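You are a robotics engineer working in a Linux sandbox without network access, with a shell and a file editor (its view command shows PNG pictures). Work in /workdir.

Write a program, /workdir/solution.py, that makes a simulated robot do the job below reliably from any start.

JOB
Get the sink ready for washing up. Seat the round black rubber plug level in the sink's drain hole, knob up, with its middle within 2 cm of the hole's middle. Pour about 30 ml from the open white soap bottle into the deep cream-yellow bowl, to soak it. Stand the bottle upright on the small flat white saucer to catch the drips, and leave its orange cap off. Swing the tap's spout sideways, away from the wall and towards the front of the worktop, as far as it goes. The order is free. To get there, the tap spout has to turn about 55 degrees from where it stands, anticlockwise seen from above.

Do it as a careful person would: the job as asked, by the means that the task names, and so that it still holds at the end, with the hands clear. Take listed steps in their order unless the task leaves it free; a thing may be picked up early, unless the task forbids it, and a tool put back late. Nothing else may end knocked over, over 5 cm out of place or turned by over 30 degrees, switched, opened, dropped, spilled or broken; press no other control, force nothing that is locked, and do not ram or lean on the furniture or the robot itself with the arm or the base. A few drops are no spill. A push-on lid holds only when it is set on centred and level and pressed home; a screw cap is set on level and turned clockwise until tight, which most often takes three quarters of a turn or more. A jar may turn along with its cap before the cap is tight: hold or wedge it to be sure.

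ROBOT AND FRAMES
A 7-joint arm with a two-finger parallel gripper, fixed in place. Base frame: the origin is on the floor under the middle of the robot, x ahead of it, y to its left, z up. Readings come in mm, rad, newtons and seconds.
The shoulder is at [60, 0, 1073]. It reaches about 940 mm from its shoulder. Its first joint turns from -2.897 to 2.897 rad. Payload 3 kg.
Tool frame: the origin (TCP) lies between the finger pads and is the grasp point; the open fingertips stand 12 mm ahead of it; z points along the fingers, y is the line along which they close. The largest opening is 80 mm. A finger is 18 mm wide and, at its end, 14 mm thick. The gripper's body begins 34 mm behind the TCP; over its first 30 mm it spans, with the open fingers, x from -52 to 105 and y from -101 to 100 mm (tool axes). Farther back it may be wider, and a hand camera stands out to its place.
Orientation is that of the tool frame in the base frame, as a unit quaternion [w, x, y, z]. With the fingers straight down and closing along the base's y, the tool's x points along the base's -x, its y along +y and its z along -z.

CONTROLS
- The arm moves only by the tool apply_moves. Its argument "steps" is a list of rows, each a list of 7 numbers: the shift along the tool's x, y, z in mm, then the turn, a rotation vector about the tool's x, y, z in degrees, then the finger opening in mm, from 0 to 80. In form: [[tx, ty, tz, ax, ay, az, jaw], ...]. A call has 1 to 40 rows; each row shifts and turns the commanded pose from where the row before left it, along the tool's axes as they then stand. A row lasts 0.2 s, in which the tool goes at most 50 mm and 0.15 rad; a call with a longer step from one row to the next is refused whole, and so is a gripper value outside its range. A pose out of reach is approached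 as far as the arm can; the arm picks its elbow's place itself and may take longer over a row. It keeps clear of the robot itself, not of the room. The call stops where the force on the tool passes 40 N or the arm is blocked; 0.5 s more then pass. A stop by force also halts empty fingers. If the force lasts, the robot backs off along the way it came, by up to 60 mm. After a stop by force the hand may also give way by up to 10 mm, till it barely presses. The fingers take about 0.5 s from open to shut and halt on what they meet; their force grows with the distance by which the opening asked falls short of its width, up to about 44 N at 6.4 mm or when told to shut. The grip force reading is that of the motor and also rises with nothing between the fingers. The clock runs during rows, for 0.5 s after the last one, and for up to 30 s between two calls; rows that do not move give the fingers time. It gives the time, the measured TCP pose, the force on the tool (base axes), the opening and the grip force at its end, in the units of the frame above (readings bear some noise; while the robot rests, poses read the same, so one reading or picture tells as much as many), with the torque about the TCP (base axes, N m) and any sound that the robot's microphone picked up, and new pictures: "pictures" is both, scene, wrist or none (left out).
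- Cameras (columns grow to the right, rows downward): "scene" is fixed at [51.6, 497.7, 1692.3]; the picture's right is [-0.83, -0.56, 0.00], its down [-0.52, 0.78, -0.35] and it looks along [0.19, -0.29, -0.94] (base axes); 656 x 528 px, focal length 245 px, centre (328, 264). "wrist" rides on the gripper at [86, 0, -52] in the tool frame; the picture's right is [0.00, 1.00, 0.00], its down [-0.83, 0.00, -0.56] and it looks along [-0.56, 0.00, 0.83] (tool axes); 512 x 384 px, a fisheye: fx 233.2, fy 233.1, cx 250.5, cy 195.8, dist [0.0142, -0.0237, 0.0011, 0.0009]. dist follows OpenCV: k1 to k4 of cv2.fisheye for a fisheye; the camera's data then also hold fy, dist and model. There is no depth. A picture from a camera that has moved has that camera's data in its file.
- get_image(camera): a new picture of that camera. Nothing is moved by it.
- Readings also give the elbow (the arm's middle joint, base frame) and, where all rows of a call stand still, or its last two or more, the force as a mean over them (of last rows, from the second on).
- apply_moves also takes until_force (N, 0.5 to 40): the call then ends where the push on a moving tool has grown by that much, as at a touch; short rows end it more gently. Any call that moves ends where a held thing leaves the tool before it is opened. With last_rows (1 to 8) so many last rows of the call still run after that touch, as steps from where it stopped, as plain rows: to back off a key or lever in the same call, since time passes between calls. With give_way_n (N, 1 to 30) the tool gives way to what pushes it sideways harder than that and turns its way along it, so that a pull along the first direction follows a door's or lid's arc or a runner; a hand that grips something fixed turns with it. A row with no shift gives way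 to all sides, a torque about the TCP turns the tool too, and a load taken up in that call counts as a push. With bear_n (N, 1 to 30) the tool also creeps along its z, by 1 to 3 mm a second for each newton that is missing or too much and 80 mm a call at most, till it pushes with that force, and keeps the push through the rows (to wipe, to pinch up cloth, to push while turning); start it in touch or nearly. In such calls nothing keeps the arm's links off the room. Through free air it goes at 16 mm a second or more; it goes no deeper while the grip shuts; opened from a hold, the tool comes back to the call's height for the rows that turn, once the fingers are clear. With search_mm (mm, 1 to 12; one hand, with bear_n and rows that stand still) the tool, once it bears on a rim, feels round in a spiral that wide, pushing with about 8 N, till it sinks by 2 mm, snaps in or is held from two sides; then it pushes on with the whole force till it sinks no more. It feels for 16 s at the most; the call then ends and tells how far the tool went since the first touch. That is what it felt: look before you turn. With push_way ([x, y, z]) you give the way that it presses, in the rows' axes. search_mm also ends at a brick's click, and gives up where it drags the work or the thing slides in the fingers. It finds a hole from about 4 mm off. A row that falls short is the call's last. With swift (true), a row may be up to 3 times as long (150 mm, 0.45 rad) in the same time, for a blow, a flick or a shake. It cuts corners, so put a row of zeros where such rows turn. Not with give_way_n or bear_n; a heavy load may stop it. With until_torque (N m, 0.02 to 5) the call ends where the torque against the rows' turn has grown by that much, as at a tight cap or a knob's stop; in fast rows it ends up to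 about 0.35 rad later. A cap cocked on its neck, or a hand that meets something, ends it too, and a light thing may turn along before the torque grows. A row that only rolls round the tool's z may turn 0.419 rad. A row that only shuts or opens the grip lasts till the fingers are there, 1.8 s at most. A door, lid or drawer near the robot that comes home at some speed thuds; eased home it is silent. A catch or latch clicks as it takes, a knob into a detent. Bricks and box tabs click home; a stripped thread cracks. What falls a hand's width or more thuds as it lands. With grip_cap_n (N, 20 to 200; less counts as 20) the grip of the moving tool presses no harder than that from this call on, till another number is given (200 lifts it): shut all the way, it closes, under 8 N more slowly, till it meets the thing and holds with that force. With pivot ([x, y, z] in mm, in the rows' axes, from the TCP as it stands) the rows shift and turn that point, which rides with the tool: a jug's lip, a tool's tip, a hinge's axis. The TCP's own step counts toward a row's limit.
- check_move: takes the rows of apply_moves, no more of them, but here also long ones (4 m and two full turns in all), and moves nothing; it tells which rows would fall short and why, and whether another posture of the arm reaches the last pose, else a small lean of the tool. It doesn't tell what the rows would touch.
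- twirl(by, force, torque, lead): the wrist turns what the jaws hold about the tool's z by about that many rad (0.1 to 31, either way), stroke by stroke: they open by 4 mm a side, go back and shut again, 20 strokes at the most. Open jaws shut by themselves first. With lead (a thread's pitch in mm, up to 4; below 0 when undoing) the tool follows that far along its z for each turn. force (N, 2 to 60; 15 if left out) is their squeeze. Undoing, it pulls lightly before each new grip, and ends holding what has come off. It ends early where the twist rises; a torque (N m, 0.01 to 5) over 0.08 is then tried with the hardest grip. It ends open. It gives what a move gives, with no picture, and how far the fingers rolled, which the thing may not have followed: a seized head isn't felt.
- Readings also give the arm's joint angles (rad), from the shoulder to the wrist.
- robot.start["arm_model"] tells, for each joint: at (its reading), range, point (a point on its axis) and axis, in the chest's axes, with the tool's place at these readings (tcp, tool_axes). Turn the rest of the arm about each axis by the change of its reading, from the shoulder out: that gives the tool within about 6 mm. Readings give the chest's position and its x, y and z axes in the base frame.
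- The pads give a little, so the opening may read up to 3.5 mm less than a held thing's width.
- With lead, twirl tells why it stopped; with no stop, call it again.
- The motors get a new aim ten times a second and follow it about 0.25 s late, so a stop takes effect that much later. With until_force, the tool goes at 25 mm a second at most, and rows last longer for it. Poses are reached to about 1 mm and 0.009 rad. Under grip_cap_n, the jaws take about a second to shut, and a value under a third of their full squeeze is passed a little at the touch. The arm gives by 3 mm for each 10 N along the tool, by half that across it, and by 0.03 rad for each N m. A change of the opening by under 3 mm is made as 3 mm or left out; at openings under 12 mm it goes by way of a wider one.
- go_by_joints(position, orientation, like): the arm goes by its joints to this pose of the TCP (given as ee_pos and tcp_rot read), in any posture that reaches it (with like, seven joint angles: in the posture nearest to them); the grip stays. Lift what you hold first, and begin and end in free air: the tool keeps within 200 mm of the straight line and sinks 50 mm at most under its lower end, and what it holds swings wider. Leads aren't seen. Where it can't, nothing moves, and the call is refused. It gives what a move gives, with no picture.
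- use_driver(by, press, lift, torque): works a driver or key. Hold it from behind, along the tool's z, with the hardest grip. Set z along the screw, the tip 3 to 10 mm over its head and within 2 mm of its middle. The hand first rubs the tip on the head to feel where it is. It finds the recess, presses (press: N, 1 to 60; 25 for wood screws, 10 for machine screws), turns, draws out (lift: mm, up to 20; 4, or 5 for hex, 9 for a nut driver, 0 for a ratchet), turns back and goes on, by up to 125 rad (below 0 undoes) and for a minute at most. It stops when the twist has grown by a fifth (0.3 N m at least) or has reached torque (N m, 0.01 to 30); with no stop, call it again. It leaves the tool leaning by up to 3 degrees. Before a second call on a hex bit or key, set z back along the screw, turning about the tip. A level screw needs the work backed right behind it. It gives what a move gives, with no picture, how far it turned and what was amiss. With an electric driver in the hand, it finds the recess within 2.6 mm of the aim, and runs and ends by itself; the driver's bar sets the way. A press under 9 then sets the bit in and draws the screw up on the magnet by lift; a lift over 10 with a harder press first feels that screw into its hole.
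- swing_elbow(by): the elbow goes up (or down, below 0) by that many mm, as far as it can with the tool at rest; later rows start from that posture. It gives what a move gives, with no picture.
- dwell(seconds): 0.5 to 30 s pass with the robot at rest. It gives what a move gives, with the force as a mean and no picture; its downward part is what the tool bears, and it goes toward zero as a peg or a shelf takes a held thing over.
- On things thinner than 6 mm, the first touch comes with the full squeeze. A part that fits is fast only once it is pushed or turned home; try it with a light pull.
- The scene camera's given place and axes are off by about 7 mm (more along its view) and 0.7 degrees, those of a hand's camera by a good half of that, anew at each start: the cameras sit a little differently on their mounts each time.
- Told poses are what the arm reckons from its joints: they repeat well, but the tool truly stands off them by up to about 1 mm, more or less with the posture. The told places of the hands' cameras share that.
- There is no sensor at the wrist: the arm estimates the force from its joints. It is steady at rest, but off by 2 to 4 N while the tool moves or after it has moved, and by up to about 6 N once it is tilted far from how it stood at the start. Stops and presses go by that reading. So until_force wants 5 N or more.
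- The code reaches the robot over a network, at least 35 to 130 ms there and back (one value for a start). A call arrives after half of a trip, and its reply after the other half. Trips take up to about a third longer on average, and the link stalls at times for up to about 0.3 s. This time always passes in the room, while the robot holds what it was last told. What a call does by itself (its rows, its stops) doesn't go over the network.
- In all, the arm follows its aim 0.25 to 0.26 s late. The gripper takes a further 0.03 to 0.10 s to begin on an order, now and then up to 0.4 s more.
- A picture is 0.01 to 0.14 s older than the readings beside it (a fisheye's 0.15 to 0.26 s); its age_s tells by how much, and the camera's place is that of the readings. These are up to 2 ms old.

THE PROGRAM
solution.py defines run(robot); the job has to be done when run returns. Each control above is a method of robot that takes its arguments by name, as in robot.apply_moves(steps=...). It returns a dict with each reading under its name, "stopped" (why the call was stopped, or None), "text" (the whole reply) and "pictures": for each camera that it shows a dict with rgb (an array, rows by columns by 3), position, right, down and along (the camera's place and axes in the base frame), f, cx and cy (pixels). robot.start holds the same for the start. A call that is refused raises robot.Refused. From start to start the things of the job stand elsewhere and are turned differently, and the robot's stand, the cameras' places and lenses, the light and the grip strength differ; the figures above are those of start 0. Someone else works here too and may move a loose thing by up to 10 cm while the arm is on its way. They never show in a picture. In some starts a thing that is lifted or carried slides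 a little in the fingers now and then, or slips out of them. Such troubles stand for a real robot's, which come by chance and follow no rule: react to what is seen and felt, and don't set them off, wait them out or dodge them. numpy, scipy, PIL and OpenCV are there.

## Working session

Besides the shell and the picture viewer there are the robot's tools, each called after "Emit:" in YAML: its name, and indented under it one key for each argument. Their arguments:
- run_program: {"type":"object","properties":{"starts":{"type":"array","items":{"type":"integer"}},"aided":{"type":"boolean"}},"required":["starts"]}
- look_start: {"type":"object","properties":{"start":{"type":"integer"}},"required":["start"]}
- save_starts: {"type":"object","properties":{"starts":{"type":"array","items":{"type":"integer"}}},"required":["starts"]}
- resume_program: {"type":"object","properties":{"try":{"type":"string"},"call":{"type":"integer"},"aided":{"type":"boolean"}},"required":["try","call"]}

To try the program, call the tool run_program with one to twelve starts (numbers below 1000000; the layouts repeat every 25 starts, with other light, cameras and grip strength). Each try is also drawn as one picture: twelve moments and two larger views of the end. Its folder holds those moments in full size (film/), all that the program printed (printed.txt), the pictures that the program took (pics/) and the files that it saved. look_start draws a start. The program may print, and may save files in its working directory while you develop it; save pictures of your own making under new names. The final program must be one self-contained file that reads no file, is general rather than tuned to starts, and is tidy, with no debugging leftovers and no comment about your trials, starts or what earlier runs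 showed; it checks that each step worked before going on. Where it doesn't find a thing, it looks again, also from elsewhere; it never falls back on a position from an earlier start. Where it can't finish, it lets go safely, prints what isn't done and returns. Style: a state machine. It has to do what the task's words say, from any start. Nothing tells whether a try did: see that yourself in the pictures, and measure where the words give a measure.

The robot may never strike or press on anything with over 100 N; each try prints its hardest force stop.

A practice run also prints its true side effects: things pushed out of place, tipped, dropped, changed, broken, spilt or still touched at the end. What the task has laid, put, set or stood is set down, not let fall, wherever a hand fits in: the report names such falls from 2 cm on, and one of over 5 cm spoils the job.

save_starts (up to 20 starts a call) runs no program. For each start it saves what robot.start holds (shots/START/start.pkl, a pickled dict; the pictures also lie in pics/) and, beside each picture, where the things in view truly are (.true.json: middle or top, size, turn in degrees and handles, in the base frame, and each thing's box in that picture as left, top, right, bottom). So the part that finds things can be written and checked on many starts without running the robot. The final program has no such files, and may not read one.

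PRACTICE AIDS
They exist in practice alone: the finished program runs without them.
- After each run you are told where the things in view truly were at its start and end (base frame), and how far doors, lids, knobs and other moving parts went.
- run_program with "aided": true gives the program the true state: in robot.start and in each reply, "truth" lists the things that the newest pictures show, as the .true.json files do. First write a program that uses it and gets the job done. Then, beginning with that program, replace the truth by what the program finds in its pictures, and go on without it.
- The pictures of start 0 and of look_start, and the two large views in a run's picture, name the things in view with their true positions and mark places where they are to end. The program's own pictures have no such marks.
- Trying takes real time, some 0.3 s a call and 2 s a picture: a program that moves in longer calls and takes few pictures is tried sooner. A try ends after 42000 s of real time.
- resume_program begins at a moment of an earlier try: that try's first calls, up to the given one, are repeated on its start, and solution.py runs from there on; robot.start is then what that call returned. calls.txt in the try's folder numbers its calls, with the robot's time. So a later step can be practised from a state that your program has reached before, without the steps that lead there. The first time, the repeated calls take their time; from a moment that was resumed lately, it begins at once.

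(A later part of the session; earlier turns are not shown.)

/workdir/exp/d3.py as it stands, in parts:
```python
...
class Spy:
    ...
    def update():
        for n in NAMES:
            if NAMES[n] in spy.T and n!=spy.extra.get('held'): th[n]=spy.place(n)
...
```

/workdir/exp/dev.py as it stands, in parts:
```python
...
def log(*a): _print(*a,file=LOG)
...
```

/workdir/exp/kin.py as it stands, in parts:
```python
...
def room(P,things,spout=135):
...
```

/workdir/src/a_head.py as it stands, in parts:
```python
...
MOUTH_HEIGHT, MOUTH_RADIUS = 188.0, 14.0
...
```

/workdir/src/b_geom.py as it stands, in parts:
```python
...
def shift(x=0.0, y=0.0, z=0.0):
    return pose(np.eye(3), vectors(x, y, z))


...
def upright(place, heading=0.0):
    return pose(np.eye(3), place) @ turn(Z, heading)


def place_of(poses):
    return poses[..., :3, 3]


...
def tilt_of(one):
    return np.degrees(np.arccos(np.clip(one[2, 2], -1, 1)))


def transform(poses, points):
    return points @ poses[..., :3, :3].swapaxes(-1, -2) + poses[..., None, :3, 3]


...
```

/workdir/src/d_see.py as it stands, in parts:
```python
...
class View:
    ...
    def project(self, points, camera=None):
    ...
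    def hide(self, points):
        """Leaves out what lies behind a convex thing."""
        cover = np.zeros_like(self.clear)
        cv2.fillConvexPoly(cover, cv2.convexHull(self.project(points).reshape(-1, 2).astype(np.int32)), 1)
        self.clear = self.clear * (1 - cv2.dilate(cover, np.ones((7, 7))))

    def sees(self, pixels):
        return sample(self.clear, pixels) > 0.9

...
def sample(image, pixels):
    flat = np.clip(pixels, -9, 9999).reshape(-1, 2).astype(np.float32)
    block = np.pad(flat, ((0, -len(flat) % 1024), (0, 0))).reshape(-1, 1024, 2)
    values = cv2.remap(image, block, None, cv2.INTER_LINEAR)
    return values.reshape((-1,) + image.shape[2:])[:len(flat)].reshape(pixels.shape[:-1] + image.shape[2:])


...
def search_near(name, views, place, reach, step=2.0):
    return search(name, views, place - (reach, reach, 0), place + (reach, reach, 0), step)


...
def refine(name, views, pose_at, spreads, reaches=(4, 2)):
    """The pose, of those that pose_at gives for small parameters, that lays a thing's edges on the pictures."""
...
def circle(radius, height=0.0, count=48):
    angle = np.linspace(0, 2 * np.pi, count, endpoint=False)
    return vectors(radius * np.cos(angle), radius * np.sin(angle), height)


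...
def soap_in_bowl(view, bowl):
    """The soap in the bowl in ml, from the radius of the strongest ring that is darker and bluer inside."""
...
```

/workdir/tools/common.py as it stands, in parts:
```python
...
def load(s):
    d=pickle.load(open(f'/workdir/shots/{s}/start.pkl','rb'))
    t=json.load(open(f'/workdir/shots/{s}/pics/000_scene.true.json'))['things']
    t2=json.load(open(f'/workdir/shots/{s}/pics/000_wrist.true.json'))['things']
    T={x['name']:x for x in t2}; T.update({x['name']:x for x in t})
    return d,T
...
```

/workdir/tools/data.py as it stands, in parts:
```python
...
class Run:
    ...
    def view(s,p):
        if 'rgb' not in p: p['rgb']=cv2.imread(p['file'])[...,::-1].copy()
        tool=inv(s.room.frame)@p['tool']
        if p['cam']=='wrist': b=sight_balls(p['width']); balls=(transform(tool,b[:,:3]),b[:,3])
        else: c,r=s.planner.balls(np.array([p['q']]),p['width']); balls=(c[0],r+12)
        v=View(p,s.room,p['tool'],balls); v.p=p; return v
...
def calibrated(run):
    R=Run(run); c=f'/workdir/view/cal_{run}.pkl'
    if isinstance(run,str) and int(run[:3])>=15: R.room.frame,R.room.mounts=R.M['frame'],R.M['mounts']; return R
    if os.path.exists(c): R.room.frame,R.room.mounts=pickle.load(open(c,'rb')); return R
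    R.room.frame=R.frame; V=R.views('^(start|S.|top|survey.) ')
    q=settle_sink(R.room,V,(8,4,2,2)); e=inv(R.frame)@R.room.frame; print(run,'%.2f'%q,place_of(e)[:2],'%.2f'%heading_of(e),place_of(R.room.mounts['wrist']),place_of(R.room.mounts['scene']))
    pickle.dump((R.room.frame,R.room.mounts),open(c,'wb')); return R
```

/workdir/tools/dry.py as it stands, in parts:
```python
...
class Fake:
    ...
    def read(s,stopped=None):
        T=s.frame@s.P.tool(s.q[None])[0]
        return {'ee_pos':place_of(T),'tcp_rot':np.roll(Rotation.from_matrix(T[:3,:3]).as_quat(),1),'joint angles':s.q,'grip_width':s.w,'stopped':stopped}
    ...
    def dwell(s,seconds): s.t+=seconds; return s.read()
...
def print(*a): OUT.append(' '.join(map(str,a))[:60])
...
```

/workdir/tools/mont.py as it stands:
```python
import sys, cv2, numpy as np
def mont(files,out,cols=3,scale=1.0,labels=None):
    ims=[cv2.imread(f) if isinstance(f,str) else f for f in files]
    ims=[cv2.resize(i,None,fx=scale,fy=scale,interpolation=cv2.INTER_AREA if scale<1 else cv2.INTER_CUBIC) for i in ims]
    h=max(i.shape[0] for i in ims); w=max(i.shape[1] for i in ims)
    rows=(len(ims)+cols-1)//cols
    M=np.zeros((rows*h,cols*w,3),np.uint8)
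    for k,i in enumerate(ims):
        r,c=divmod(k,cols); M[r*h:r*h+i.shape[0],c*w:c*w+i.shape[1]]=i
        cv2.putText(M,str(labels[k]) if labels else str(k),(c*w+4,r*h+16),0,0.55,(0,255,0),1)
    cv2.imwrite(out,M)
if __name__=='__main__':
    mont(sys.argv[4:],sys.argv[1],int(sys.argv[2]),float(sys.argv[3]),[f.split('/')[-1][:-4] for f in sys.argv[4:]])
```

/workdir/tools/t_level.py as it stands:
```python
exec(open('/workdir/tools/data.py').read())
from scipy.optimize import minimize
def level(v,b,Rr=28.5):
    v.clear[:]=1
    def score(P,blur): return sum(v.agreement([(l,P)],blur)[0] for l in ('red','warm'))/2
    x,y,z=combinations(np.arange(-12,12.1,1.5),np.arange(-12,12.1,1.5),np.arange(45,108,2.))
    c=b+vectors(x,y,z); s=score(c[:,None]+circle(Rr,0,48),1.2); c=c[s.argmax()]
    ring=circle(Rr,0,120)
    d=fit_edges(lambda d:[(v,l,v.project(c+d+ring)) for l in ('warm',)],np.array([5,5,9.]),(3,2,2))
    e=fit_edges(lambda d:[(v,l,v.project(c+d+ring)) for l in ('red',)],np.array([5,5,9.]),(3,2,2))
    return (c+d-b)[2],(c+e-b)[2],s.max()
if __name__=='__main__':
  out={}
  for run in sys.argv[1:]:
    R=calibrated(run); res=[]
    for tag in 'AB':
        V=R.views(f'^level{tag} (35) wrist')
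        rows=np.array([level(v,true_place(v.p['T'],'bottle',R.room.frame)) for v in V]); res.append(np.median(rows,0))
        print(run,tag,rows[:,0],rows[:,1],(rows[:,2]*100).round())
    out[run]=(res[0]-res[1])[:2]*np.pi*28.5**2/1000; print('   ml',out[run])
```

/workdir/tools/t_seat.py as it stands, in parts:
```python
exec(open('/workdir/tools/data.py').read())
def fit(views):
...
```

Emit:
run_program:
  starts: [35,36,39]
  aided: true

```text
start 35: the program ran to its end; ended at 365 s after 267 calls; force stops 0; side effects: none; picture: runs/023_start35/film.png
truly, at the start (base frame, mm): sink plug middle [284.0, 414.0, 915.0], turned 125.0 degrees; kitchen sink bowl top [153.0, 679.0, 749.0], turned -135.0 degrees; dish soap bottle middle [542.0, 508.0, 996.0], turned 103.0 degrees; yellow cereal bowl middle [458.0, 317.0, 932.0], turned -63.0 degrees; saucer middle [591.0, 52.0, 912.0], turned -26.0 degrees; tap spout middle [324.0, 678.0, 1085.0], turned to 20.0 degrees (shut -10.0, open 75.0)
truly, at the end (base frame, mm): sink plug middle [152.0, 681.0, 776.0], turned -85.0 degrees; kitchen sink bowl top [153.0, 679.0, 749.0], turned -135.0 degrees; dish soap bottle middle [588.0, 58.0, 1002.0], turned 90.0 degrees; yellow cereal bowl middle [458.0, 317.0, 932.0], turned -62.0 degrees; saucer middle [591.0, 52.0, 912.0], turned -26.0 degrees; tap spout middle [357.0, 615.0, 1085.0], turned to 75.0 degrees (shut -10.0, open 75.0); kettle lid middle [916.0, 255.0, 1126.0], turned to -0.0 degrees (shut 0.0, open 80.0); electric kettle middle [920.0, 223.0, 1021.0], turned -83.0 degrees; kettle switch middle [929.0, 151.0, 938.0], turned to 0.0 degrees (shut 0.0, open 14.0)
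truly, parts that move: tap spout turns from -10 (shut) to 75 (open) degrees: 20 at the start, 19.6 to 75 on the way, 75 at the end; kitchen tap lever turns from 0 (shut) to 28 (open) degrees: -0 at the start, -0 to -0 on the way, -0 at the end; kettle lid turns from 0 (shut) to 80 (open) degrees: -0 at the start, -0 to -0 on the way, -0 at the end; kettle switch turns from 0 (shut) to 14 (open) degrees: 0 at the start, 0 to 0 on the way, 0 at the end; sink cupboard door turns from 0 (shut) to 95 (open) degrees: 0 at the start, 0 to 0 on the way, 0 at the end
Poured about 31 ml.
All done.

start 36: the program ran to its end; ended at 321 s after 253 calls; force stops 0; side effects: none; picture: runs/023_start36/film.png
truly, at the start (base frame, mm): sink plug middle [429.0, 313.0, 915.0], turned -64.0 degrees; kitchen sink bowl top [365.0, 608.0, 749.0], turned -135.0 degrees; dish soap bottle middle [715.0, 326.0, 996.0], turned -25.0 degrees; yellow cereal bowl middle [552.0, 231.0, 932.0], turned -41.0 degrees; saucer middle [897.0, -130.0, 912.0], turned -177.0 degrees; tap spout middle [536.0, 608.0, 1085.0], turned to 20.0 degrees (shut -10.0, open 75.0); sink wall cupboard flap middle [406.0, 596.0, 1719.0], turned to 0.0 degrees (shut 0.0, open 88.0)
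truly, at the end (base frame, mm): dish soap bottle middle [895.0, -127.0, 1002.0], turned -87.0 degrees; yellow cereal bowl middle [552.0, 231.0, 932.0], turned -41.0 degrees; saucer middle [897.0, -130.0, 912.0], turned -177.0 degrees; kettle switch middle [1141.0, 81.0, 938.0], turned to 0.0 degrees (shut 0.0, open 14.0); kettle lid middle [1128.0, 184.0, 1126.0], turned to -0.0 degrees (shut 0.0, open 80.0); electric kettle middle [1132.0, 153.0, 1021.0], turned -83.0 degrees; dishwasher start button middle [766.0, -164.0, 740.0], slid to -0.0 (shut 0.0, open 2.0); dishwasher program dial middle [688.0, -93.0, 760.0], turned to 0.0 degrees (shut 0.0, open 240.0); hob power key middle [1096.0, -392.0, 906.0], slid to -0.0 (shut 0.0, open 2.0)
truly, parts that move: tap spout turns from -10 (shut) to 75 (open) degrees: 20 at the start, 19.9 to 75 on the way, 75 at the end; sink wall cupboard flap turns from 0 (shut) to 88 (open) degrees: 0 at the start, 0 to 0 on the way, 0 at the end; kitchen tap lever turns from 0 (shut) to 28 (open) degrees: -0 at the start, -0 to -0 on the way, -0 at the end; kettle lid turns from 0 (shut) to 80 (open) degrees: -0 at the start, -0 to -0 on the way, -0 at the end; dishwasher program dial turns from 0 (shut) to 240 (open) degrees: 0 at the start, 0 to 0 on the way, 0 at the end; kettle switch turns from 0 (shut) to 14 (open) degrees: 0 at the start, 0 to 0 on the way, 0 at the end; dishwasher start button slides from 0 (shut) to 2 (open) mm: -0 at the start, -0 to -0 on the way, -0 at the end; hob power key slides from 0 (shut) to 2 (open) mm: -0 at the start, -0 to -0 on the way, -0 at the end
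Poured about 40 ml.
All done.

start 39: the program ran to its end; ended at 329 s after 257 calls; force stops 0; side effects: none; picture: runs/023_start39/film.png
truly, at the start (base frame, mm): sink plug middle [409.0, 221.0, 915.0], turned 52.0 degrees; kitchen sink bowl top [294.0, 537.0, 749.0], turned -135.0 degrees; dish soap bottle middle [634.0, 278.0, 996.0], turned 106.0 degrees; yellow cereal bowl middle [536.0, 132.0, 932.0], turned -128.0 degrees; saucer middle [763.0, -70.0, 912.0], turned -80.0 degrees; tap spout middle [465.0, 537.0, 1085.0], turned to 20.0 degrees (shut -10.0, open 75.0); sink wall cupboard flap middle [335.0, 526.0, 1719.0], turned to 0.0 degrees (shut 0.0, open 88.0)
truly, at the end (base frame, mm): sink plug middle [294.0, 537.0, 776.0], turned 85.0 degrees; kitchen sink bowl top [294.0, 537.0, 749.0], turned -135.0 degrees; dish soap bottle middle [763.0, -64.0, 1002.0], turned 61.0 degrees; yellow cereal bowl middle [536.0, 132.0, 932.0], turned -128.0 degrees; saucer middle [763.0, -70.0, 912.0], turned -80.0 degrees; tap spout middle [498.0, 474.0, 1085.0], turned to 75.0 degrees (shut -10.0, open 75.0); kettle lid middle [1058.0, 114.0, 1126.0], turned to -0.0 degrees (shut 0.0, open 80.0); electric kettle middle [1062.0, 82.0, 1021.0], turned -83.0 degrees; kettle switch middle [1070.0, 10.0, 938.0], turned to 0.0 degrees (shut 0.0, open 14.0); dishwasher program dial middle [617.0, -163.0, 760.0], turned to 0.0 degrees (shut 0.0, open 240.0); lid middle [749.0, 283.0, 910.0], turned -135.0 degrees; kettle base middle [1058.0, 113.0, 911.0], turned -83.0 degrees
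truly, parts that move: tap spout turns from -10 (shut) to 75 (open) degrees: 20 at the start, 20 to 75 on the way, 75 at the end; sink wall cupboard flap turns from 0 (shut) to 88 (open) degrees: 0 at the start, 0 to 0 on the way, 0 at the end; kitchen tap lever turns from 0 (shut) to 28 (open) degrees: -0 at the start, -0 to -0 on the way, -0 at the end; kettle lid turns from 0 (shut) to 80 (open) degrees: -0 at the start, -0 to -0 on the way, -0 at the end; dishwasher program dial turns from 0 (shut) to 240 (open) degrees: 0 at the start, 0 to 0 on the way, 0 at the end; kettle switch turns from 0 (shut) to 14 (open) degrees: 0 at the start, 0 to 0 on the way, 0 at the end; sink cupboard door turns from 0 (shut) to 95 (open) degrees: 0 at the start, 0 to 0 on the way, 0 at the end
Poured about 35 ml.
All done.
```

```bash
cd /workdir && export OMP_NUM_THREADS=1 OPENBLAS_NUM_THREADS=1 && python tools/t_level.py 023_start35 023_start36 023_start39; for s in 35 36 39; do grep -h "soap_in_bowl\|NO LEVEL" runs/023_start$s/log.txt | awk '{printf "%s ", $2}'; echo; done; grep -h "plug_in_drain\|PRINT" runs/023_start35/log.txt
```

```text
023_start35 A [103.8 109.8 104.9] [107.8 107.1 107.3] [48. 53. 49.]
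023_start35 B [107.4 109.1 107.5] [108.8 105.8 108.6] [73. 69. 70.]
   ml [-6.6 -3.2]
023_start36 A [72.  71.8 70.7] [73.2 72.8 72.9] [95. 94. 74.]
023_start36 B [60.7 60.6 60.2] [62.5 62.1 59.7] [97. 97. 81.]
   ml [28.6 27.5]
023_start39 A [96.3 96.5 94.1] [97.4 97.4 95.8] [94. 94. 93.]
023_start39 B [82.7 82.4 82.8] [84.1 84.1 84.4] [97. 97. 97.]
   ml [34.7 33.8]
0.0 0.0 0.0 0.0 0.0 0.0 0.0 0.0 0.0 0.0 0.0 0.0 0.0 0.0 0.0 0.0 0.0 2.7 4.1 5.3 12.0 16.7 16.7 16.7 21.4 21.3 26.8 26.9 31.2 
0.0 0.0 0.0 0.0 0.0 0.0 0.0 0.0 0.0 0.0 0.0 0.0 0.0 0.0 0.0 0.0 0.0 0.0 3.2 4.1 9.9 16.2 16.1 16.3 16.3 16.5 40.2 
0.0 0.0 0.0 0.0 0.0 0.0 0.0 0.0 0.0 0.0 0.0 0.0 0.0 0.0 0.0 0.0 3.1 6.5 6.5 6.6 10.4 10.4 10.3 10.1 10.1 10.0 10.0 34.5 
   plug_in_drain [  4.    2.4 763. ] tilt 24.9/0.51 true [ -95.  -279.8  902. ] 0
PRINT Poured about 31 ml.
   plug_in_drain [ -0.2   1.6 763. ] tilt 1.2/0.73 true [  0.2   2.4 760. ] 4
   plug_in_drain [ -6.9  -8.8 763. ] tilt 35.3/0.52 true [  0.2   2.4 760. ] 4
PRINT All done.
```

```bash
cd /workdir && export OMP_NUM_THREADS=1 OPENBLAS_NUM_THREADS=1 && cat > /tmp/w5.py <<'E'
exec(open('/workdir/tools/data.py').read())
run=sys.argv[1]; R=calibrated(run)
L=[l.split()[1] for l in open(f'/workdir/runs/{run}/log.txt') if 'soap_in_bowl' in l]
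P=[p for p in R.pics if p['tag']=='pour' and p['cam']=='wrist']
ims=[]
for p in P[int(sys.argv[2]):int(sys.argv[3])]:
    v=R.view(p); im=p['rgb'][...,::-1].copy()
    b=inv(R.room.frame)@p['tool']@inv(p['grip'])
    cv2.putText(im,'%d t%.0f tilt%.1f %.0f'%(p['n'],p['time'],tilt_of(b),soap_in_bowl(v,p['things']['bowl'])),(5,20),0,0.7,(0,255,0),2); ims.append(cv2.resize(im,(448,336)))
while len(ims)%4: ims.append(ims[0]*0)
cv2.imwrite('/workdir/view/a.png',np.vstack([np.hstack(ims[i:i+4]) for i in range(0,len(ims),4)]))
E
python /tmp/w5.py 023_start39 -19 -3; grep -n "soap_in_bowl\|pour apply" runs/023_start39/log.txt | tail -34 | cut -c1-120
```

```text
154:98 pour apply6 t 119.0 p [-163.3 -504.2 1030.6] z [-62  30 -72] F [ 0.2  1.5 -6.3] w 58.6 20.7   
158:   soap_in_bowl 0.0 [-115.1 -458.7  902.2]
159:101 pour apply6 t 122.8 p [-162.6 -505.1 1028.4] z [-63  30 -71] F [ 0.6 -0.1 -7.6] w 58.6 20.4   
163:   soap_in_bowl 0.0 [-115.2 -458.7  902.2]
164:104 pour apply6 t 126.7 p [-162.7 -504.1 1027.2] z [-64  30 -71] F [ 1.3  0.4 -6.3] w 58.6 21.0   
168:   soap_in_bowl 0.0 [-115.  -458.8  902.3]
169:107 pour apply6 t 130.5 p [-162.4 -504.6 1026.4] z [-64  29 -71] F [ 1.3  2.5 -7.6] w 58.6 21.3   
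173:   soap_in_bowl 3.1 [-115.3 -458.8  902.4]
174:110 pour apply6 t 134.4 p [-162.6 -504.3 1026.1] z [-65  28 -71] F [ 0.1  1.2 -6.1] w 58.6 21.0   
178:   soap_in_bowl 6.5 [-115.4 -458.7  902.4]
179:113 pour apply6 t 138.2 p [-163.  -505.1 1025.3] z [-65  28 -71] F [-0.9  1.5 -5.4] w 58.6 21.2   
183:   soap_in_bowl 6.5 [-115.1 -458.6  902.2]
184:116 pour apply6 t 142.1 p [-162.6 -504.8 1025.2] z [-65  29 -70] F [ 1.1  1.3 -6.6] w 58.6 20.5   
188:   soap_in_bowl 6.6 [-115.4 -458.9  902.1]
189:119 pour apply6 t 146.1 p [-162.6 -504.8 1025.3] z [-65  28 -71] F [ 0.8  1.8 -7.4] w 58.6 20.7   
193:   soap_in_bowl 10.4 [-115.2 -458.8  902.2]
194:122 pour apply6 t 150.0 p [-163.2 -504.4 1024.8] z [-65  28 -71] F [ 0.4  1.  -7.2] w 58.6 20.9   
198:   soap_in_bowl 10.4 [-115.2 -458.8  902.1]
199:125 pour apply6 t 153.8 p [-163.2 -504.  1024.2] z [-65  28 -71] F [ 1.1  0.9 -7.1] w 58.6 21.1   
203:   soap_in_bowl 10.3 [-115.5 -458.8  902.4]
204:128 pour apply6 t 157.6 p [-162.9 -504.8 1023.5] z [-65  28 -70] F [ 0.4  1.2 -6.4] w 58.6 21.1   
208:   soap_in_bowl 10.1 [-115.4 -458.9  902.5]
209:131 pour apply6 t 161.5 p [-163.1 -504.3 1023.2] z [-66  27 -70] F [ 1.3  2.5 -7.1] w 58.6 20.9   
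213:   soap_in_bowl 10.1 [-115.2 -458.7  902.3]
214:134 pour apply6 t 165.3 p [-162.7 -504.4 1022.7] z [-66  27 -70] F [ 0.5  1.2 -7.5] w 58.6 20.6   
218:   soap_in_bowl 10.0 [-115.3 -458.8  902.3]
219:137 pour apply6 t 169.2 p [-162.2 -504.8 1022.6] z [-66  27 -70] F [ 1.1  1.8 -5.4] w 58.6 21.0   
223:   soap_in_bowl 10.0 [-115.3 -459.   902.3]
224:140 pour apply6 t 173.1 p [-162.8 -503.9 1021.3] z [-67  26 -70] F [ 0.5  2.2 -7.2] w 58.6 21.0   
228:   soap_in_bowl 34.5 [-114.9 -458.8  902.4]
230:143 pour apply2 t 176.1 p [-162.9 -504.6 1034.4] z [-60  33 -73] F [ 0.5  1.6 -6. ] w 58.6 20.8   
232:146 pour apply4 t 179.6 p [-160.3 -502.4 1056.4] z [-48  46 -75] F [-0.4  0.8 -5.4] w 58.6 21.1   
234:149 pour apply6 t 183.5 p [-153.3 -494.6 1077.3] z [-32  61 -73] F [-0.2  1.5 -6.3] w 58.6 20.9   
236:152 pour apply12 t 188.6 p [-117.3 -458.7 1087.4] z [  0  93 -36] F [-0.   1.6 -4.7] w 58.6 21.1   
```

View /workdir/view/a.png

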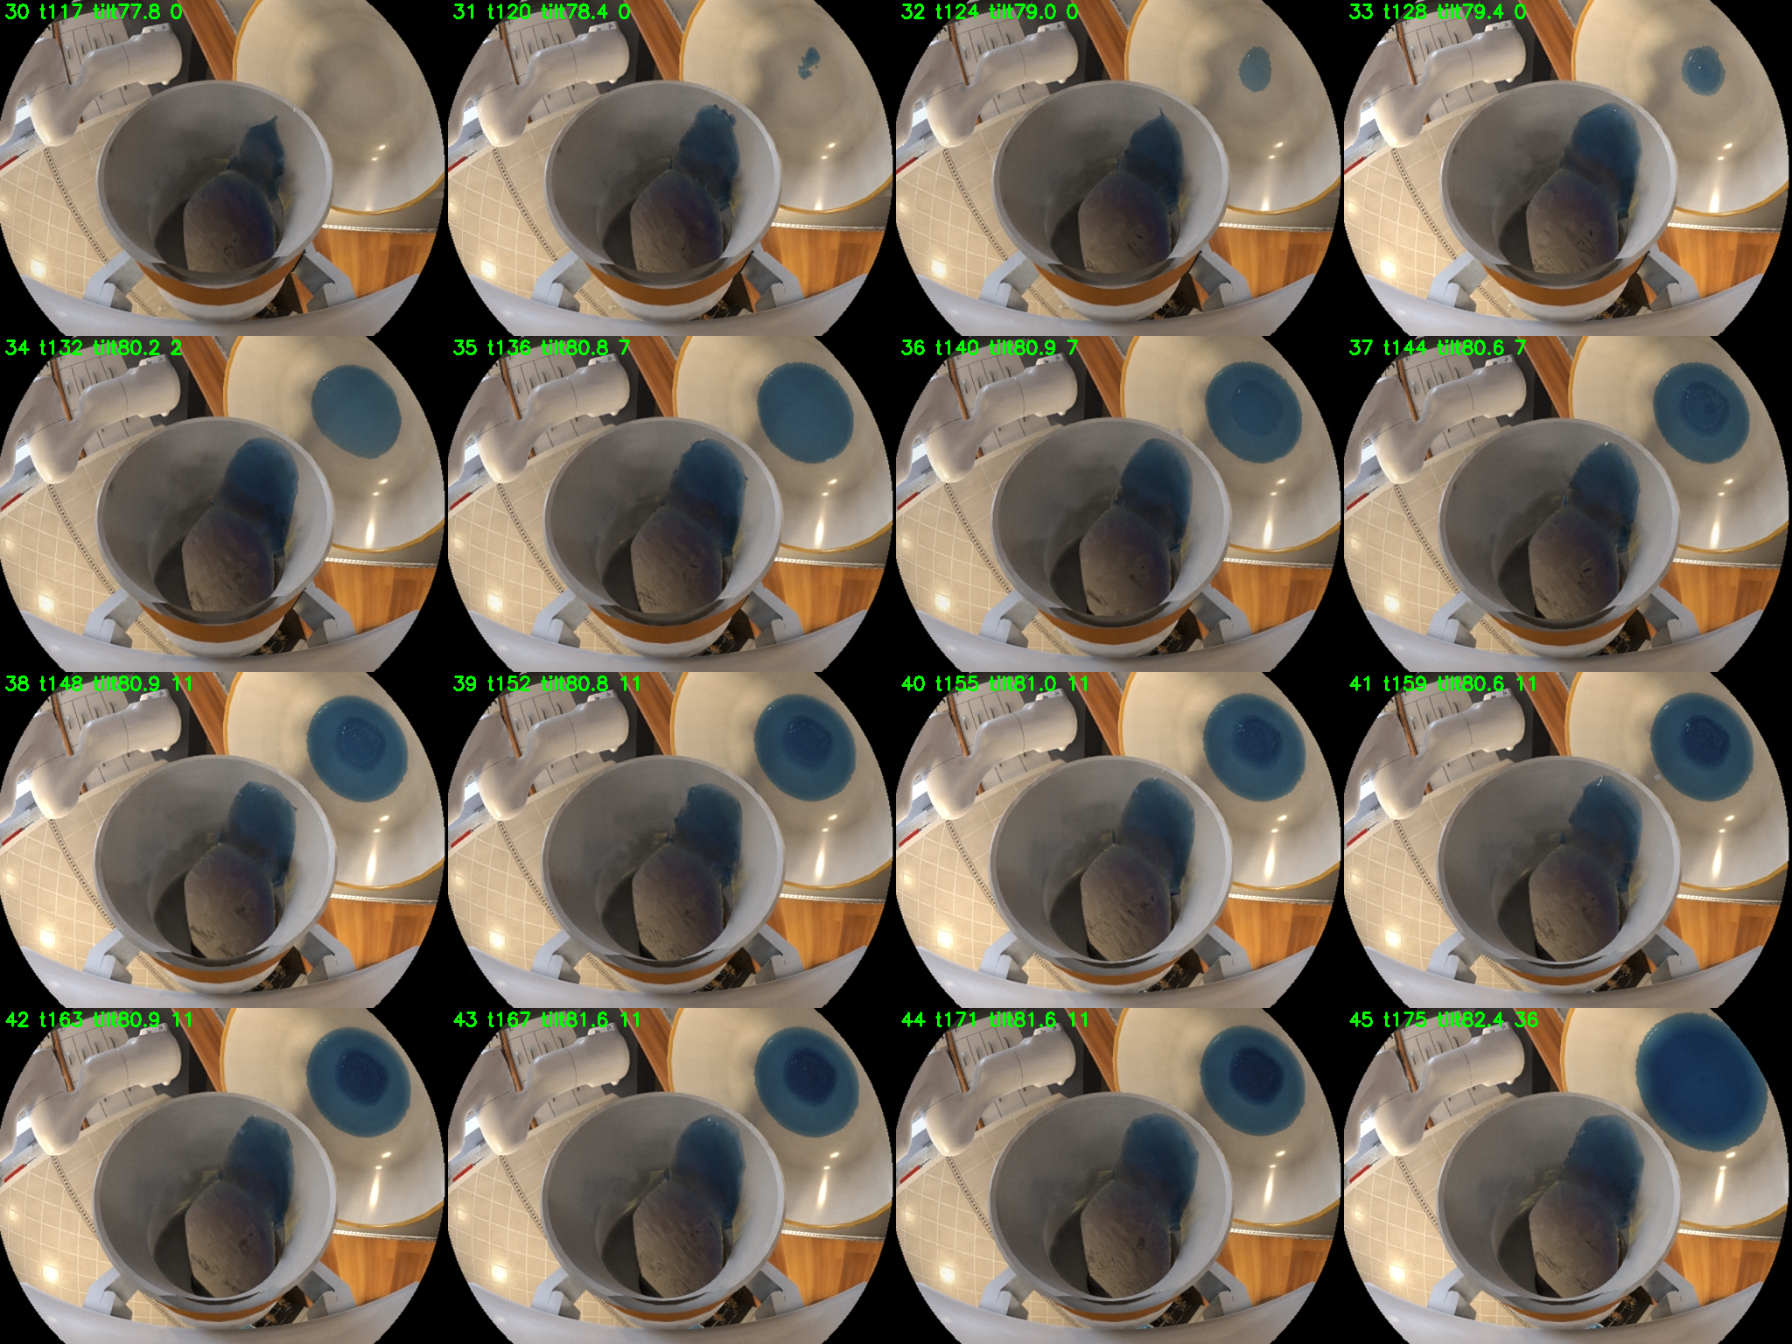

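```bash
cd /workdir && for d in runs/016* runs/017* runs/02[0-3]*; do printf "%s: " $(basename $d); grep -h "soap_in_bowl" $d/log.txt | awk '{v=$2+0; if (v>0||on) {on=1; printf "%.0f ", v}}'; echo; done
```

```text
016_start1: 1 6 9 16 16 20 24 25 28 
016_start10: 6 6 7 19 19 24 27 41 
016_start11: 1 5 5 15 15 15 22 26 26 26 34 
016_start12: 1 1 8 17 17 17 17 17 29 
016_start2: 4 4 11 17 17 17 24 23 29 
016_start3: 1 1 1 7 7 20 20 20 20 32 
016_start4: 5 6 11 15 15 15 22 22 22 31 
016_start5: 5 9 15 15 15 21 24 28 
016_start6: 5 6 6 7 6 25 29 
016_start7: 5 5 5 15 15 15 24 24 32 
016_start8: 5 6 7 13 20 20 20 26 26 30 
016_start9: 8 16 20 25 25 28 
017_start1: 4 4 11 16 16 16 17 23 26 26 32 
017_start11: 4 6 16 18 20 20 20 20 29 
017_start13: 3 3 2 2 21 21 25 28 
017_start14: 1 4 9 9 16 17 17 17 25 25 31 
017_start16: 5 4 14 17 17 17 17 25 25 25 33 
017_start19: 3 3 9 14 18 18 17 18 24 25 25 31 
017_start20: 4 4 3 13 10 20 20 20 27 27 27 31 
017_start22: 1 8 14 18 18 18 18 26 26 31 
017_start23: 1 4 4 4 19 22 24 25 27 29 
017_start24: 2 4 6 10 10 10 10 24 24 27 27 30 
017_start4: 2 6 12 12 17 17 17 17 21 20 30 
017_start5: 4 8 13 18 18 20 20 20 20 20 20 42 
020_start25: 1 2 11 19 18 19 23 23 23 23 29 
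020_start27: 10 18 20 23 25 28 
020_start28: 1 11 17 18 17 17 26 32 
020_start31: 2 5 7 9 9 9 9 8 9 32 
020_start32: 1 1 8 16 17 17 17 24 24 24 24 37 
020_start33: 14 6 18 22 16 18 25 26 31 
020_start34: 16 21 30 
020_start35: 1 1 1 1 1 10 9 10 18 18 18 24 24 28 
020_start37: 2 3 6 9 9 16 16 16 16 21 21 21 30 
020_start40: 15 20 21 23 23 23 33 
020_start42: 4 10 14 17 19 19 22 34 
020_start44: 3 4 4 7 15 15 15 15 15 15 32 
021_start26: 5 7 5 18 21 21 21 21 21 21 21 21 32 
021_start29: 1 8 11 17 18 20 20 25 26 26 28 
021_start30: 2 4 12 16 16 16 22 22 26 26 26 26 34 
021_start33: 14 19 15 23 23 26 25 32 
021_start34: 5 6 6 16 16 19 21 21 26 28 
021_start35: 4 11 17 16 20 20 20 25 28 
021_start36: 2 6 6 6 6 25 28 
021_start38: 4 7 7 13 15 18 18 18 33 
021_start39: 2 3 11 16 16 15 16 22 22 23 29 
021_start41: 5 2 6 17 17 32 
021_start43: 4 10 17 17 17 22 25 25 28 
021_start44: 4 6 11 11 21 21 25 25 25 25 33 
022_start35: 5 13 18 18 18 18 26 27 32 
022_start36: 1 4 9 14 16 18 18 18 18 25 25 25 47 
022_start39: 1 11 17 17 20 20 26 42 
022_start45: 4 4 16 19 19 19 28 
022_start46: 5 13 17 17 17 23 26 25 26 32 
022_start47: 4 4 5 15 15 15 15 24 28 
022_start48: 2 6 5 16 18 21 21 21 21 29 
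022_start49: 4 7 12 16 16 16 16 20 24 24 24 31 
022_start50: 4 7 13 18 18 18 18 24 25 25 32 
022_start51: 3 4 8 14 14 14 22 22 22 22 22 34 
022_start52: 3 8 15 18 18 19 23 23 23 28 
022_start53: 1 5 6 16 16 19 19 25 25 25 31 
023_start35: 3 4 5 12 17 17 17 21 21 27 27 31 
023_start36: 3 4 10 16 16 16 16 16 40 
023_start39: 3 6 6 7 10 10 10 10 10 10 10 34 
```

```bash
cd /workdir && export OMP_NUM_THREADS=1 OPENBLAS_NUM_THREADS=1 && cat > /tmp/w6.py <<'E'
exec(open('/workdir/tools/data.py').read())
out={}
for run in sys.argv[1:]:
    R=calibrated(run)
    P=[p for p in R.pics if p['tag']=='pour' and p['cam']=='wrist']; rows=[]
    for p in P:
        b=inv(R.room.frame)@p['tool']@inv(p['grip'])
        if tilt_of(b)<70: continue
        v=R.view(p); v.hide(transform(b,np.vstack([circle(17, MOUTH_HEIGHT), circle(19, 171), circle(30, 125), circle(30)])))
        near=upright(search_near('bowl',[v],p['things']['bowl'],12,1.5)[0]); bowl=place_of(refine('bowl',[v],lambda x:near@shift(*x),[4,4,6]))
        s=soap_in_bowl(v,bowl)
        radii=np.arange(1,58,1.); px=v.project(bowl+14*Z+radii[:,None,None]*circle(1,count=72)); seen=v.sees(px)
        col=sample(cv2.GaussianBlur(p['rgb'].astype('f4'),(0,0),.7),px)
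        prof=np.array([np.median(c[m],0) if m.sum()>5 else [np.nan]*3 for c,m in zip(col,seen)])
        rows.append((s,prof))
    out[run]=rows
pickle.dump(out,open('/tmp/prof_%s.pkl'%sys.argv[1],'wb'))
E
(python /tmp/w6.py $(cd runs; ls -d 023* 020* 017_start5) &  python /tmp/w6.py $(cd runs; ls -d 022* 021_start26 021_start30 021_start36 021_start38); wait); cat > /tmp/w7.py <<'E'
import pickle,glob,numpy as np
np.set_printoptions(precision=0,suppress=True,linewidth=200)
D={}
for f in glob.glob('/tmp/prof_*.pkl'): D.update(pickle.load(open(f,'rb')))
r=np.arange(1,58,1.)
for run in sorted(D):
    rows=D[run]; dry=rows[0][1]; o=[]
    for s,p in rows:
        if s<=0: continue
        gain=np.nanmedian(p[50:55]/dry[50:55],0)
        t=-np.log((p/gain+2)/(dry+2)); t=np.nan_to_num(t)*(r<29.6+s/2.6+1)[:,None]
        g=(t[:,1]*2*np.pi*r).sum()/1000; b=(t[:,2]*2*np.pi*r).sum()/1000
        o.append('%.0f/%.1f'%(s,g))
    print(run,' '.join(o))
for s,p in D['023_start39'][-9:]: print(s,p[[3,10,17,24,30,52]].round().astype(int).tolist())
E
python /tmp/w7.py
```

```text
017_start5 4/1.2 8/1.6 13/2.0 18/2.3 18/2.4 20/2.6 20/2.6 20/2.6 20/2.7 20/2.7 20/2.8 42/3.3 40/3.2
020_start25 1/0.8 3/1.3 11/1.9 19/2.4 18/2.6 19/2.7 23/3.0 23/3.1 23/3.2 23/3.2 29/3.7 28/3.8
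020_start27 10/1.9 18/2.3 20/2.6 23/3.0 25/3.2 28/3.5 26/3.4
020_start28 1/0.4 11/1.5 17/2.0 18/2.0 17/2.0 17/2.1 26/2.9 32/3.3 31/3.8
020_start31 2/0.9 5/1.2 7/1.5 9/1.7 9/1.9 9/2.0 9/2.2 9/2.3 9/2.6 32/4.0 30/4.2
020_start32 1/0.9 1/1.1 8/2.0 16/2.4 17/2.6 17/2.7 17/2.8 24/3.6 24/3.7 25/3.9 24/4.0 37/5.1 35/4.9
020_start33 14/1.9 6/1.9 18/2.8 22/3.0 16/2.9 17/3.4 25/3.9 26/4.1 31/4.6 30/4.2
020_start34 16/2.0 21/2.5 30/3.2 30/3.7
020_start35 1/0.6 1/0.6 1/0.6 1/0.6 1/0.6 10/1.6 9/1.7 10/1.8 18/2.3 18/2.4 18/2.5 24/3.0 24/3.2 28/3.6 27/3.6
020_start37 2/0.7 3/1.0 6/1.2 9/1.6 9/1.7 16/2.2 16/2.3 16/2.3 16/2.4 21/2.8 21/2.9 21/3.0 30/3.6 29/3.7
020_start40 15/2.0 20/2.5 21/2.6 23/3.1 23/3.1 23/3.3 33/4.1 32/4.2
020_start42 4/1.2 10/1.7 14/2.1 17/2.3 19/2.5 19/2.6 22/3.0 34/2.8 33/2.7
020_start44 3/0.8 4/1.2 4/1.3 7/1.9 15/2.3 15/2.4 15/2.4 15/2.5 15/2.6 15/2.6 32/4.1 30/4.0
021_start26 5/1.0 7/1.4 5/1.6 18/2.4 21/2.7 21/2.8 21/2.8 21/2.8 21/3.0 21/3.0 21/3.0 21/3.1 32/4.2 31/4.2
021_start30 2/0.9 4/1.4 12/1.9 16/2.3 16/2.3 16/2.4 22/2.9 22/3.0 26/3.4 26/3.5 26/3.5 26/3.7 34/4.5 33/4.5
021_start36 2/1.3 6/2.0 6/1.9 6/2.2 6/2.3 25/3.9 28/4.2 27/4.0
021_start38 4/0.3 7/0.8 7/0.8 13/1.5 15/1.8 18/2.0 18/2.1 18/2.0 33/2.1 32/2.6
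022_start35 5/1.2 13/1.9 18/2.4 18/2.4 18/2.5 18/2.5 27/3.4 27/3.5 32/4.0 30/4.0
022_start36 1/1.2 4/1.8 9/2.2 14/2.6 16/2.9 18/3.1 18/3.1 18/3.1 18/3.2 25/4.0 25/4.0 25/4.0 47/4.1 43/3.8
022_start39 1/1.1 11/1.9 17/2.6 17/2.6 20/2.8 20/2.9 26/3.7 42/3.3 39/3.0
022_start45 4/1.2 4/1.4 16/2.2 19/2.5 19/2.6 19/2.6 28/3.1 27/3.0
022_start46 5/1.8 13/2.6 17/2.9 17/3.1 17/3.0 23/3.7 26/4.0 25/4.0 26/4.2 32/4.8 31/4.3
022_start47 4/1.1 4/1.3 5/1.6 15/2.3 15/2.3 15/2.6 15/2.7 25/3.3 28/3.5 27/3.4
022_start48 2/1.5 6/1.9 5/2.1 16/2.8 18/3.0 21/3.4 21/3.5 21/3.5 21/3.7 29/4.6 28/3.9
022_start49 5/1.1 7/1.5 12/1.9 16/2.3 16/2.4 16/2.4 16/2.4 20/2.8 24/3.3 24/3.3 24/3.3 31/3.9 30/3.7
022_start50 4/1.2 7/1.7 13/2.2 17/2.5 18/2.6 18/2.7 18/2.8 24/3.2 25/3.5 25/3.5 32/4.2 30/4.3
022_start51 3/1.0 4/1.3 8/1.6 14/2.0 14/2.1 14/2.3 22/3.1 22/3.1 22/3.1 22/3.3 22/3.3 34/4.5 32/4.2
022_start52 3/1.2 8/1.6 15/2.0 18/2.3 18/2.4 19/2.5 23/2.9 23/2.9 23/3.0 28/3.5 27/3.6
022_start53 1/0.1 5/1.0 5/1.1 17/1.8 16/1.8 19/2.1 19/2.1 25/2.6 25/2.7 25/2.7 31/3.2 30/4.0
023_start35 3/0.9 4/1.2 5/1.5 12/2.0 17/2.5 17/2.5 17/2.6 21/3.1 21/3.1 27/3.6 27/3.7 31/4.2 30/4.2
023_start36 3/1.0 4/1.5 10/2.0 16/2.5 16/2.6 16/2.6 16/2.7 17/2.7 40/3.4 25/3.6
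023_start39 3/1.3 6/1.8 7/1.9 7/2.0 10/2.3 10/2.5 10/2.5 10/2.6 10/2.7 10/2.7 10/2.8 35/5.3 33/4.5
10.390974891138985 [[35, 63, 90], [35, 62, 89], [46, 74, 96], [46, 75, 94], [57, 83, 96], [174, 155, 126]]
10.350073530612844 [[28, 51, 75], [31, 54, 78], [42, 68, 86], [41, 67, 84], [50, 74, 85], [164, 146, 121]]
10.285141726909764 [[29, 51, 78], [31, 53, 80], [45, 74, 93], [45, 72, 90], [56, 79, 92], [176, 156, 127]]
10.112210908237653 [[26, 45, 70], [27, 46, 73], [43, 69, 88], [42, 68, 85], [52, 75, 87], [168, 147, 120]]
10.1010322663042 [[25, 42, 67], [26, 43, 69], [43, 70, 89], [43, 69, 86], [53, 76, 88], [174, 154, 124]]
10.067673342543939 [[25, 39, 63], [24, 40, 64], [42, 68, 87], [42, 68, 84], [51, 75, 86], [169, 149, 121]]
9.992883750284959 [[23, 36, 59], [23, 37, 61], [39, 64, 82], [40, 65, 81], [50, 71, 83], [163, 144, 116]]
34.530694546817244 [[25, 54, 86], [24, 51, 84], [24, 50, 81], [24, 48, 78], [26, 52, 79], [182, 160, 128]]
32.861169713115686 [[22, 51, 83], [23, 51, 83], [23, 50, 81], [23, 48, 77], [25, 51, 78], [156, 140, 119]]
```

```bash
cd /workdir && cat > /tmp/w8.py <<'E'
import pickle,glob,numpy as np
np.set_printoptions(precision=2,suppress=True,linewidth=200)
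D={}
for f in glob.glob('/tmp/prof_*.pkl'): D.update(pickle.load(open(f,'rb')))
r=np.arange(1,58,1.)
for run in sorted(D):
    rows=D[run]; o=[]
    for s,p in rows:
        if s<20: continue
        w=np.log(p[:,0]+12)-np.log(p[:,2]+12); R=29.6+s/2.6
        o.append('%.0f/%.2f'%(s,np.nanmedian(w[(r>R+2)&(r<R+7)])-np.nanmedian(w[(r>R-12)&(r<R-6)])))
    print(run,' '.join(o[-5:]))
for run in ('023_start36','021_start38','020_start42','022_start45','022_start39'):
  for s,p in D[run][-3:]:
    w=np.log(p[:,0]+12)-np.log(p[:,2]+12); print(run,'%.0f'%s,(w[31:51]*100).round().astype(int))
E
python /tmp/w8.py 2>&1 | grep -v Warn
```

```text
017_start5 20/1.09 20/1.09 20/1.09 42/0.27 40/0.28
020_start25 23/1.13 23/1.13 23/1.15 29/1.16 28/1.16
020_start27 20/1.12 23/1.17 25/1.17 28/1.16 26/1.14
020_start28 26/1.25 32/1.17 31/1.13
020_start31 32/1.24 30/1.24
020_start32 24/1.03 25/1.00 24/0.99 37/1.02 35/1.00
020_start33 22/0.97 25/1.14 26/1.19 31/1.19 30/1.12
020_start34 21/0.77 30/0.78 30/0.77
020_start35 24/1.28 24/1.28 28/1.28 27/1.34
020_start37 21/1.12 21/1.11 21/1.12 30/1.09 29/1.16
020_start40 23/0.96 23/0.98 23/0.97 33/0.95 32/1.01
020_start42 22/1.13 34/0.28 33/0.28
020_start44 32/1.14 30/1.13
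021_start26 21/1.05 21/1.05 21/1.06 32/1.10 31/1.13
021_start30 26/1.17 26/1.17 26/1.17 34/1.14 33/1.15
021_start36 25/1.03 28/1.03 27/1.04
021_start38 33/0.29 32/0.31
022_start35 27/1.33 27/1.33 32/1.31 30/1.30
022_start36 25/1.03 25/1.05 25/1.03 47/0.31 43/0.30
022_start39 26/1.04 42/0.30 39/0.34
022_start45 28/0.68 27/0.70
022_start46 26/1.10 25/1.09 26/1.11 32/1.10 31/1.15
022_start47 25/1.19 28/1.15 27/1.21
022_start48 21/1.02 21/1.02 21/1.02 29/1.13 28/1.08
022_start49 24/0.86 24/0.85 24/0.85 31/0.85 30/0.85
022_start50 24/1.17 25/1.14 25/1.15 32/1.10 30/1.15
022_start51 22/1.17 22/1.18 22/1.17 34/1.20 32/1.23
022_start52 23/1.12 23/1.12 23/1.12 28/1.16 27/1.13
022_start53 25/1.15 25/1.15 25/1.14 31/1.18 30/1.17
023_start35 21/1.26 27/1.34 27/1.32 31/1.27 30/1.26
023_start36 40/0.32 25/1.07
023_start39 35/1.08 33/1.06
023_start36 17 [-42 -35 -26  -9  11  28  30  30  30  31  31  31  31  32  34  33  34  34  33  32]
023_start36 40 [-4 -3 -1  1  0  1  4  3  5  5  6 13 12 23 29 32 32 35 34 32]
023_start36 25 [-68 -63 -56 -48 -41 -29 -19  -5  21  29  31  32  32  31  31  30  31  30  31  31]
021_start38 18 [-58 -51 -42 -31 -11   6  21  26  27  27  27  27  27  28  26  26  25  25  25  25]
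021_start38 33 [-6 -5 -3 -2 -1  0  0  0  2  1  7 17 24 26 26 25 25 25 24 25]
021_start38 32 [-4 -3 -2 -1  0  1  1  1  1  7 18 25 25 27 27 27 27 27 27 27]
020_start42 22 [-63 -56 -49 -41 -33 -22  -3  18  27  32  33  34  33  33  33  33  32  32  32  32]
020_start42 34 [ 1  3  5  6  7  7  9  8  8  9 10 23 31 27 31 32 32 32 32 32]
020_start42 33 [ 3  4  5  6  6  6  7  8  9  9 13 23 28 31 33 32 33 33 33 32]
022_start45 19 [-42 -41 -37 -30 -19  -5  11  20  23  23  24  24  25  23  24  22  21  20  20  20]
022_start45 28 [-44 -48 -49 -47 -43 -39 -32 -23  -7  13  18  23  24  25  25  23  21  20  20  20]
022_start45 27 [-50 -48 -46 -44 -41 -37 -31 -18  -1  14  19  22  23  23  22  21  21  20  20  20]
022_start39 26 [-70 -57 -57 -52 -47 -42 -32 -13  13  26  28  29  29  28  29  27  29  30  30  28]
022_start39 42 [-6  1 -2 -2  2 -3 -1 -1  0  1  1  0  1 10 20 25 28 29 30 29]
022_start39 39 [-9 -8 -7 -5 -2  0 -2 -1  0  1  1  3  7 16 23 28 30 30 30 29]
```

```bash
cd /workdir && cat > /tmp/w9.py <<'E'
import pickle,glob,numpy as np,re
D={}
for f in glob.glob('/tmp/prof_*.pkl'): D.update(pickle.load(open(f,'rb')))
r=np.arange(1,58,1.); small=[]
for run in sorted(D):
    for s,p in D[run]:
        if 0<s<20:
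            w=np.log(p[:,0]+12)-np.log(p[:,2]+12); R=29.6+s/2.6
            small.append((round(float(np.nanmedian(w[(r>R+2)&(r<R+7)])-np.nanmedian(w[(r>R-12)&(r<R-6)])),2),round(s),run))
print(sorted(small)[:25])
grey={'016_start10':1,'017_start5':1,'020_start42':1,'021_start38':1,'022_start36':1,'022_start39':1,'023_start36':1}
S={}
for d in sorted(glob.glob('runs/01[67]*')+glob.glob('runs/02[0-3]*')):
    v=[float(l.split()[1]) for l in open(d+'/log.txt') if 'soap_in_bowl' in l]; v=[x for x in v if x>0]
    if not v or v[-1]<27: continue
    if d[5:] in grey: v[-1]-=11
    S[d[5:]]=np.array(v)
for per,goal in ((0,99),(2,30),(2.5,30),(2,29),(3,30),(2.5,31)):
    out=[]
    for n,v in S.items():
        if v[-1]<27.5: continue
        k=[0]+[i for i in range(1,len(v)) if v[i]>v[:i].max()+1.5]; true=np.interp(np.arange(len(v)),k,v[k]); h=0
        for i in range(len(v)):
            h=0 if i in k else h+per*(1.5 if v[i]<15 else 1)
            if v[i]>=27.5 or v[i]+h>=goal: break
        out.append(true[i])
    print(per,goal,np.percentile(out,[0,5,25,50,75,95,100]).round(1))
E
python /tmp/w9.py 2>&1 | grep -v Warn
```

```text
[(-0.01, 1, '022_start53'), (0.29, 4, '021_start38'), (0.31, 3, '023_start35'), (0.41, 1, '022_start36'), (0.42, 1, '020_start35'), (0.43, 1, '020_start35'), (0.43, 1, '020_start35'), (0.44, 1, '020_start35'), (0.44, 1, '020_start35'), (0.44, 3, '020_start44'), (0.46, 2, '020_start37'), (0.48, 1, '020_start25'), (0.48, 1, '020_start32'), (0.5, 1, '020_start32'), (0.52, 2, '021_start36'), (0.52, 5, '022_start49'), (0.53, 2, '021_start30'), (0.53, 3, '023_start36'), (0.54, 2, '020_start31'), (0.54, 4, '022_start47'), (0.57, 1, '022_start39'), (0.57, 2, '022_start48'), (0.58, 1, '020_start28'), (0.58, 4, '022_start45'), (0.58, 4, '022_start45')]
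0 99 [26.2 27.6 28.7 30.6 32.1 34.5 36.8]
2 30 [26.2 27.6 28.5 30.2 31.7 33.1 35.8]
2.5 30 [26.2 27.5 28.1 30.1 31.5 32.4 33.7]
2 29 [26.2 27.6 28.4 30.1 31.6 33.  34.5]
3 30 [26.2 27.2 27.8 29.2 30.6 32.3 33.1]
2.5 31 [26.2 27.6 28.5 30.2 31.6 33.  35.8]
```

```bash
cd /workdir && grep -n "" runs/023_start39/calls.txt | sed -n '1,3p;168,200p' | cut -c1-150; cat > solution.py <<'E'
def run(robot):
    for i in range(8):
        robot.dwell(seconds=2.0 if i < 5 else 6.0)
        robot.get_image(camera='wrist')
E
```

```text
1:1 3.2 s go_by_joints
2:2 4.3 s dwell
3:3 4.3 s get_image
168:168 207.2 s dwell
169:169 207.3 s get_image
170:170 216.3 s apply_moves
171:171 218.1 s apply_moves
172:172 219.9 s go_by_joints
173:173 221.3 s go_by_joints
174:174 222.7 s go_by_joints
175:175 224.5 s apply_moves
176:176 225.5 s dwell
177:177 225.6 s get_image
178:178 226.6 s apply_moves
179:179 227.7 s dwell
180:180 227.7 s get_image
181:181 228.7 s apply_moves
182:182 229.8 s dwell
183:183 229.8 s get_image
184:184 230.8 s apply_moves
185:185 231.9 s dwell
186:186 231.9 s get_image
187:187 234.8 s apply_moves
188:188 235.9 s apply_moves
189:189 237.0 s dwell
190:190 237.9 s apply_moves
191:191 239.0 s dwell
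192:192 239.1 s get_image
193:193 242.8 s apply_moves
194:194 243.9 s dwell
195:195 243.9 s get_image
196:196 246.1 s apply_moves
197:197 247.2 s dwell
198:198 247.2 s get_image
199:199 248.4 s apply_moves
200:200 249.5 s dwell
```

```bash
cd /workdir && sed -n '128,150p' runs/023_start39/calls.txt
```

```text
128 157.6 s apply_moves
129 159.2 s dwell
130 159.2 s get_image
131 161.5 s apply_moves
132 163.0 s dwell
133 163.1 s get_image
134 165.3 s apply_moves
135 166.9 s dwell
136 166.9 s get_image
137 169.2 s apply_moves
138 170.8 s dwell
139 170.8 s get_image
140 173.1 s apply_moves
141 174.7 s dwell
142 174.7 s get_image
143 176.1 s apply_moves
144 178.2 s dwell
145 178.2 s get_image
146 179.6 s apply_moves
147 181.7 s dwell
148 181.7 s get_image
149 183.5 s apply_moves
150 185.6 s dwell
```

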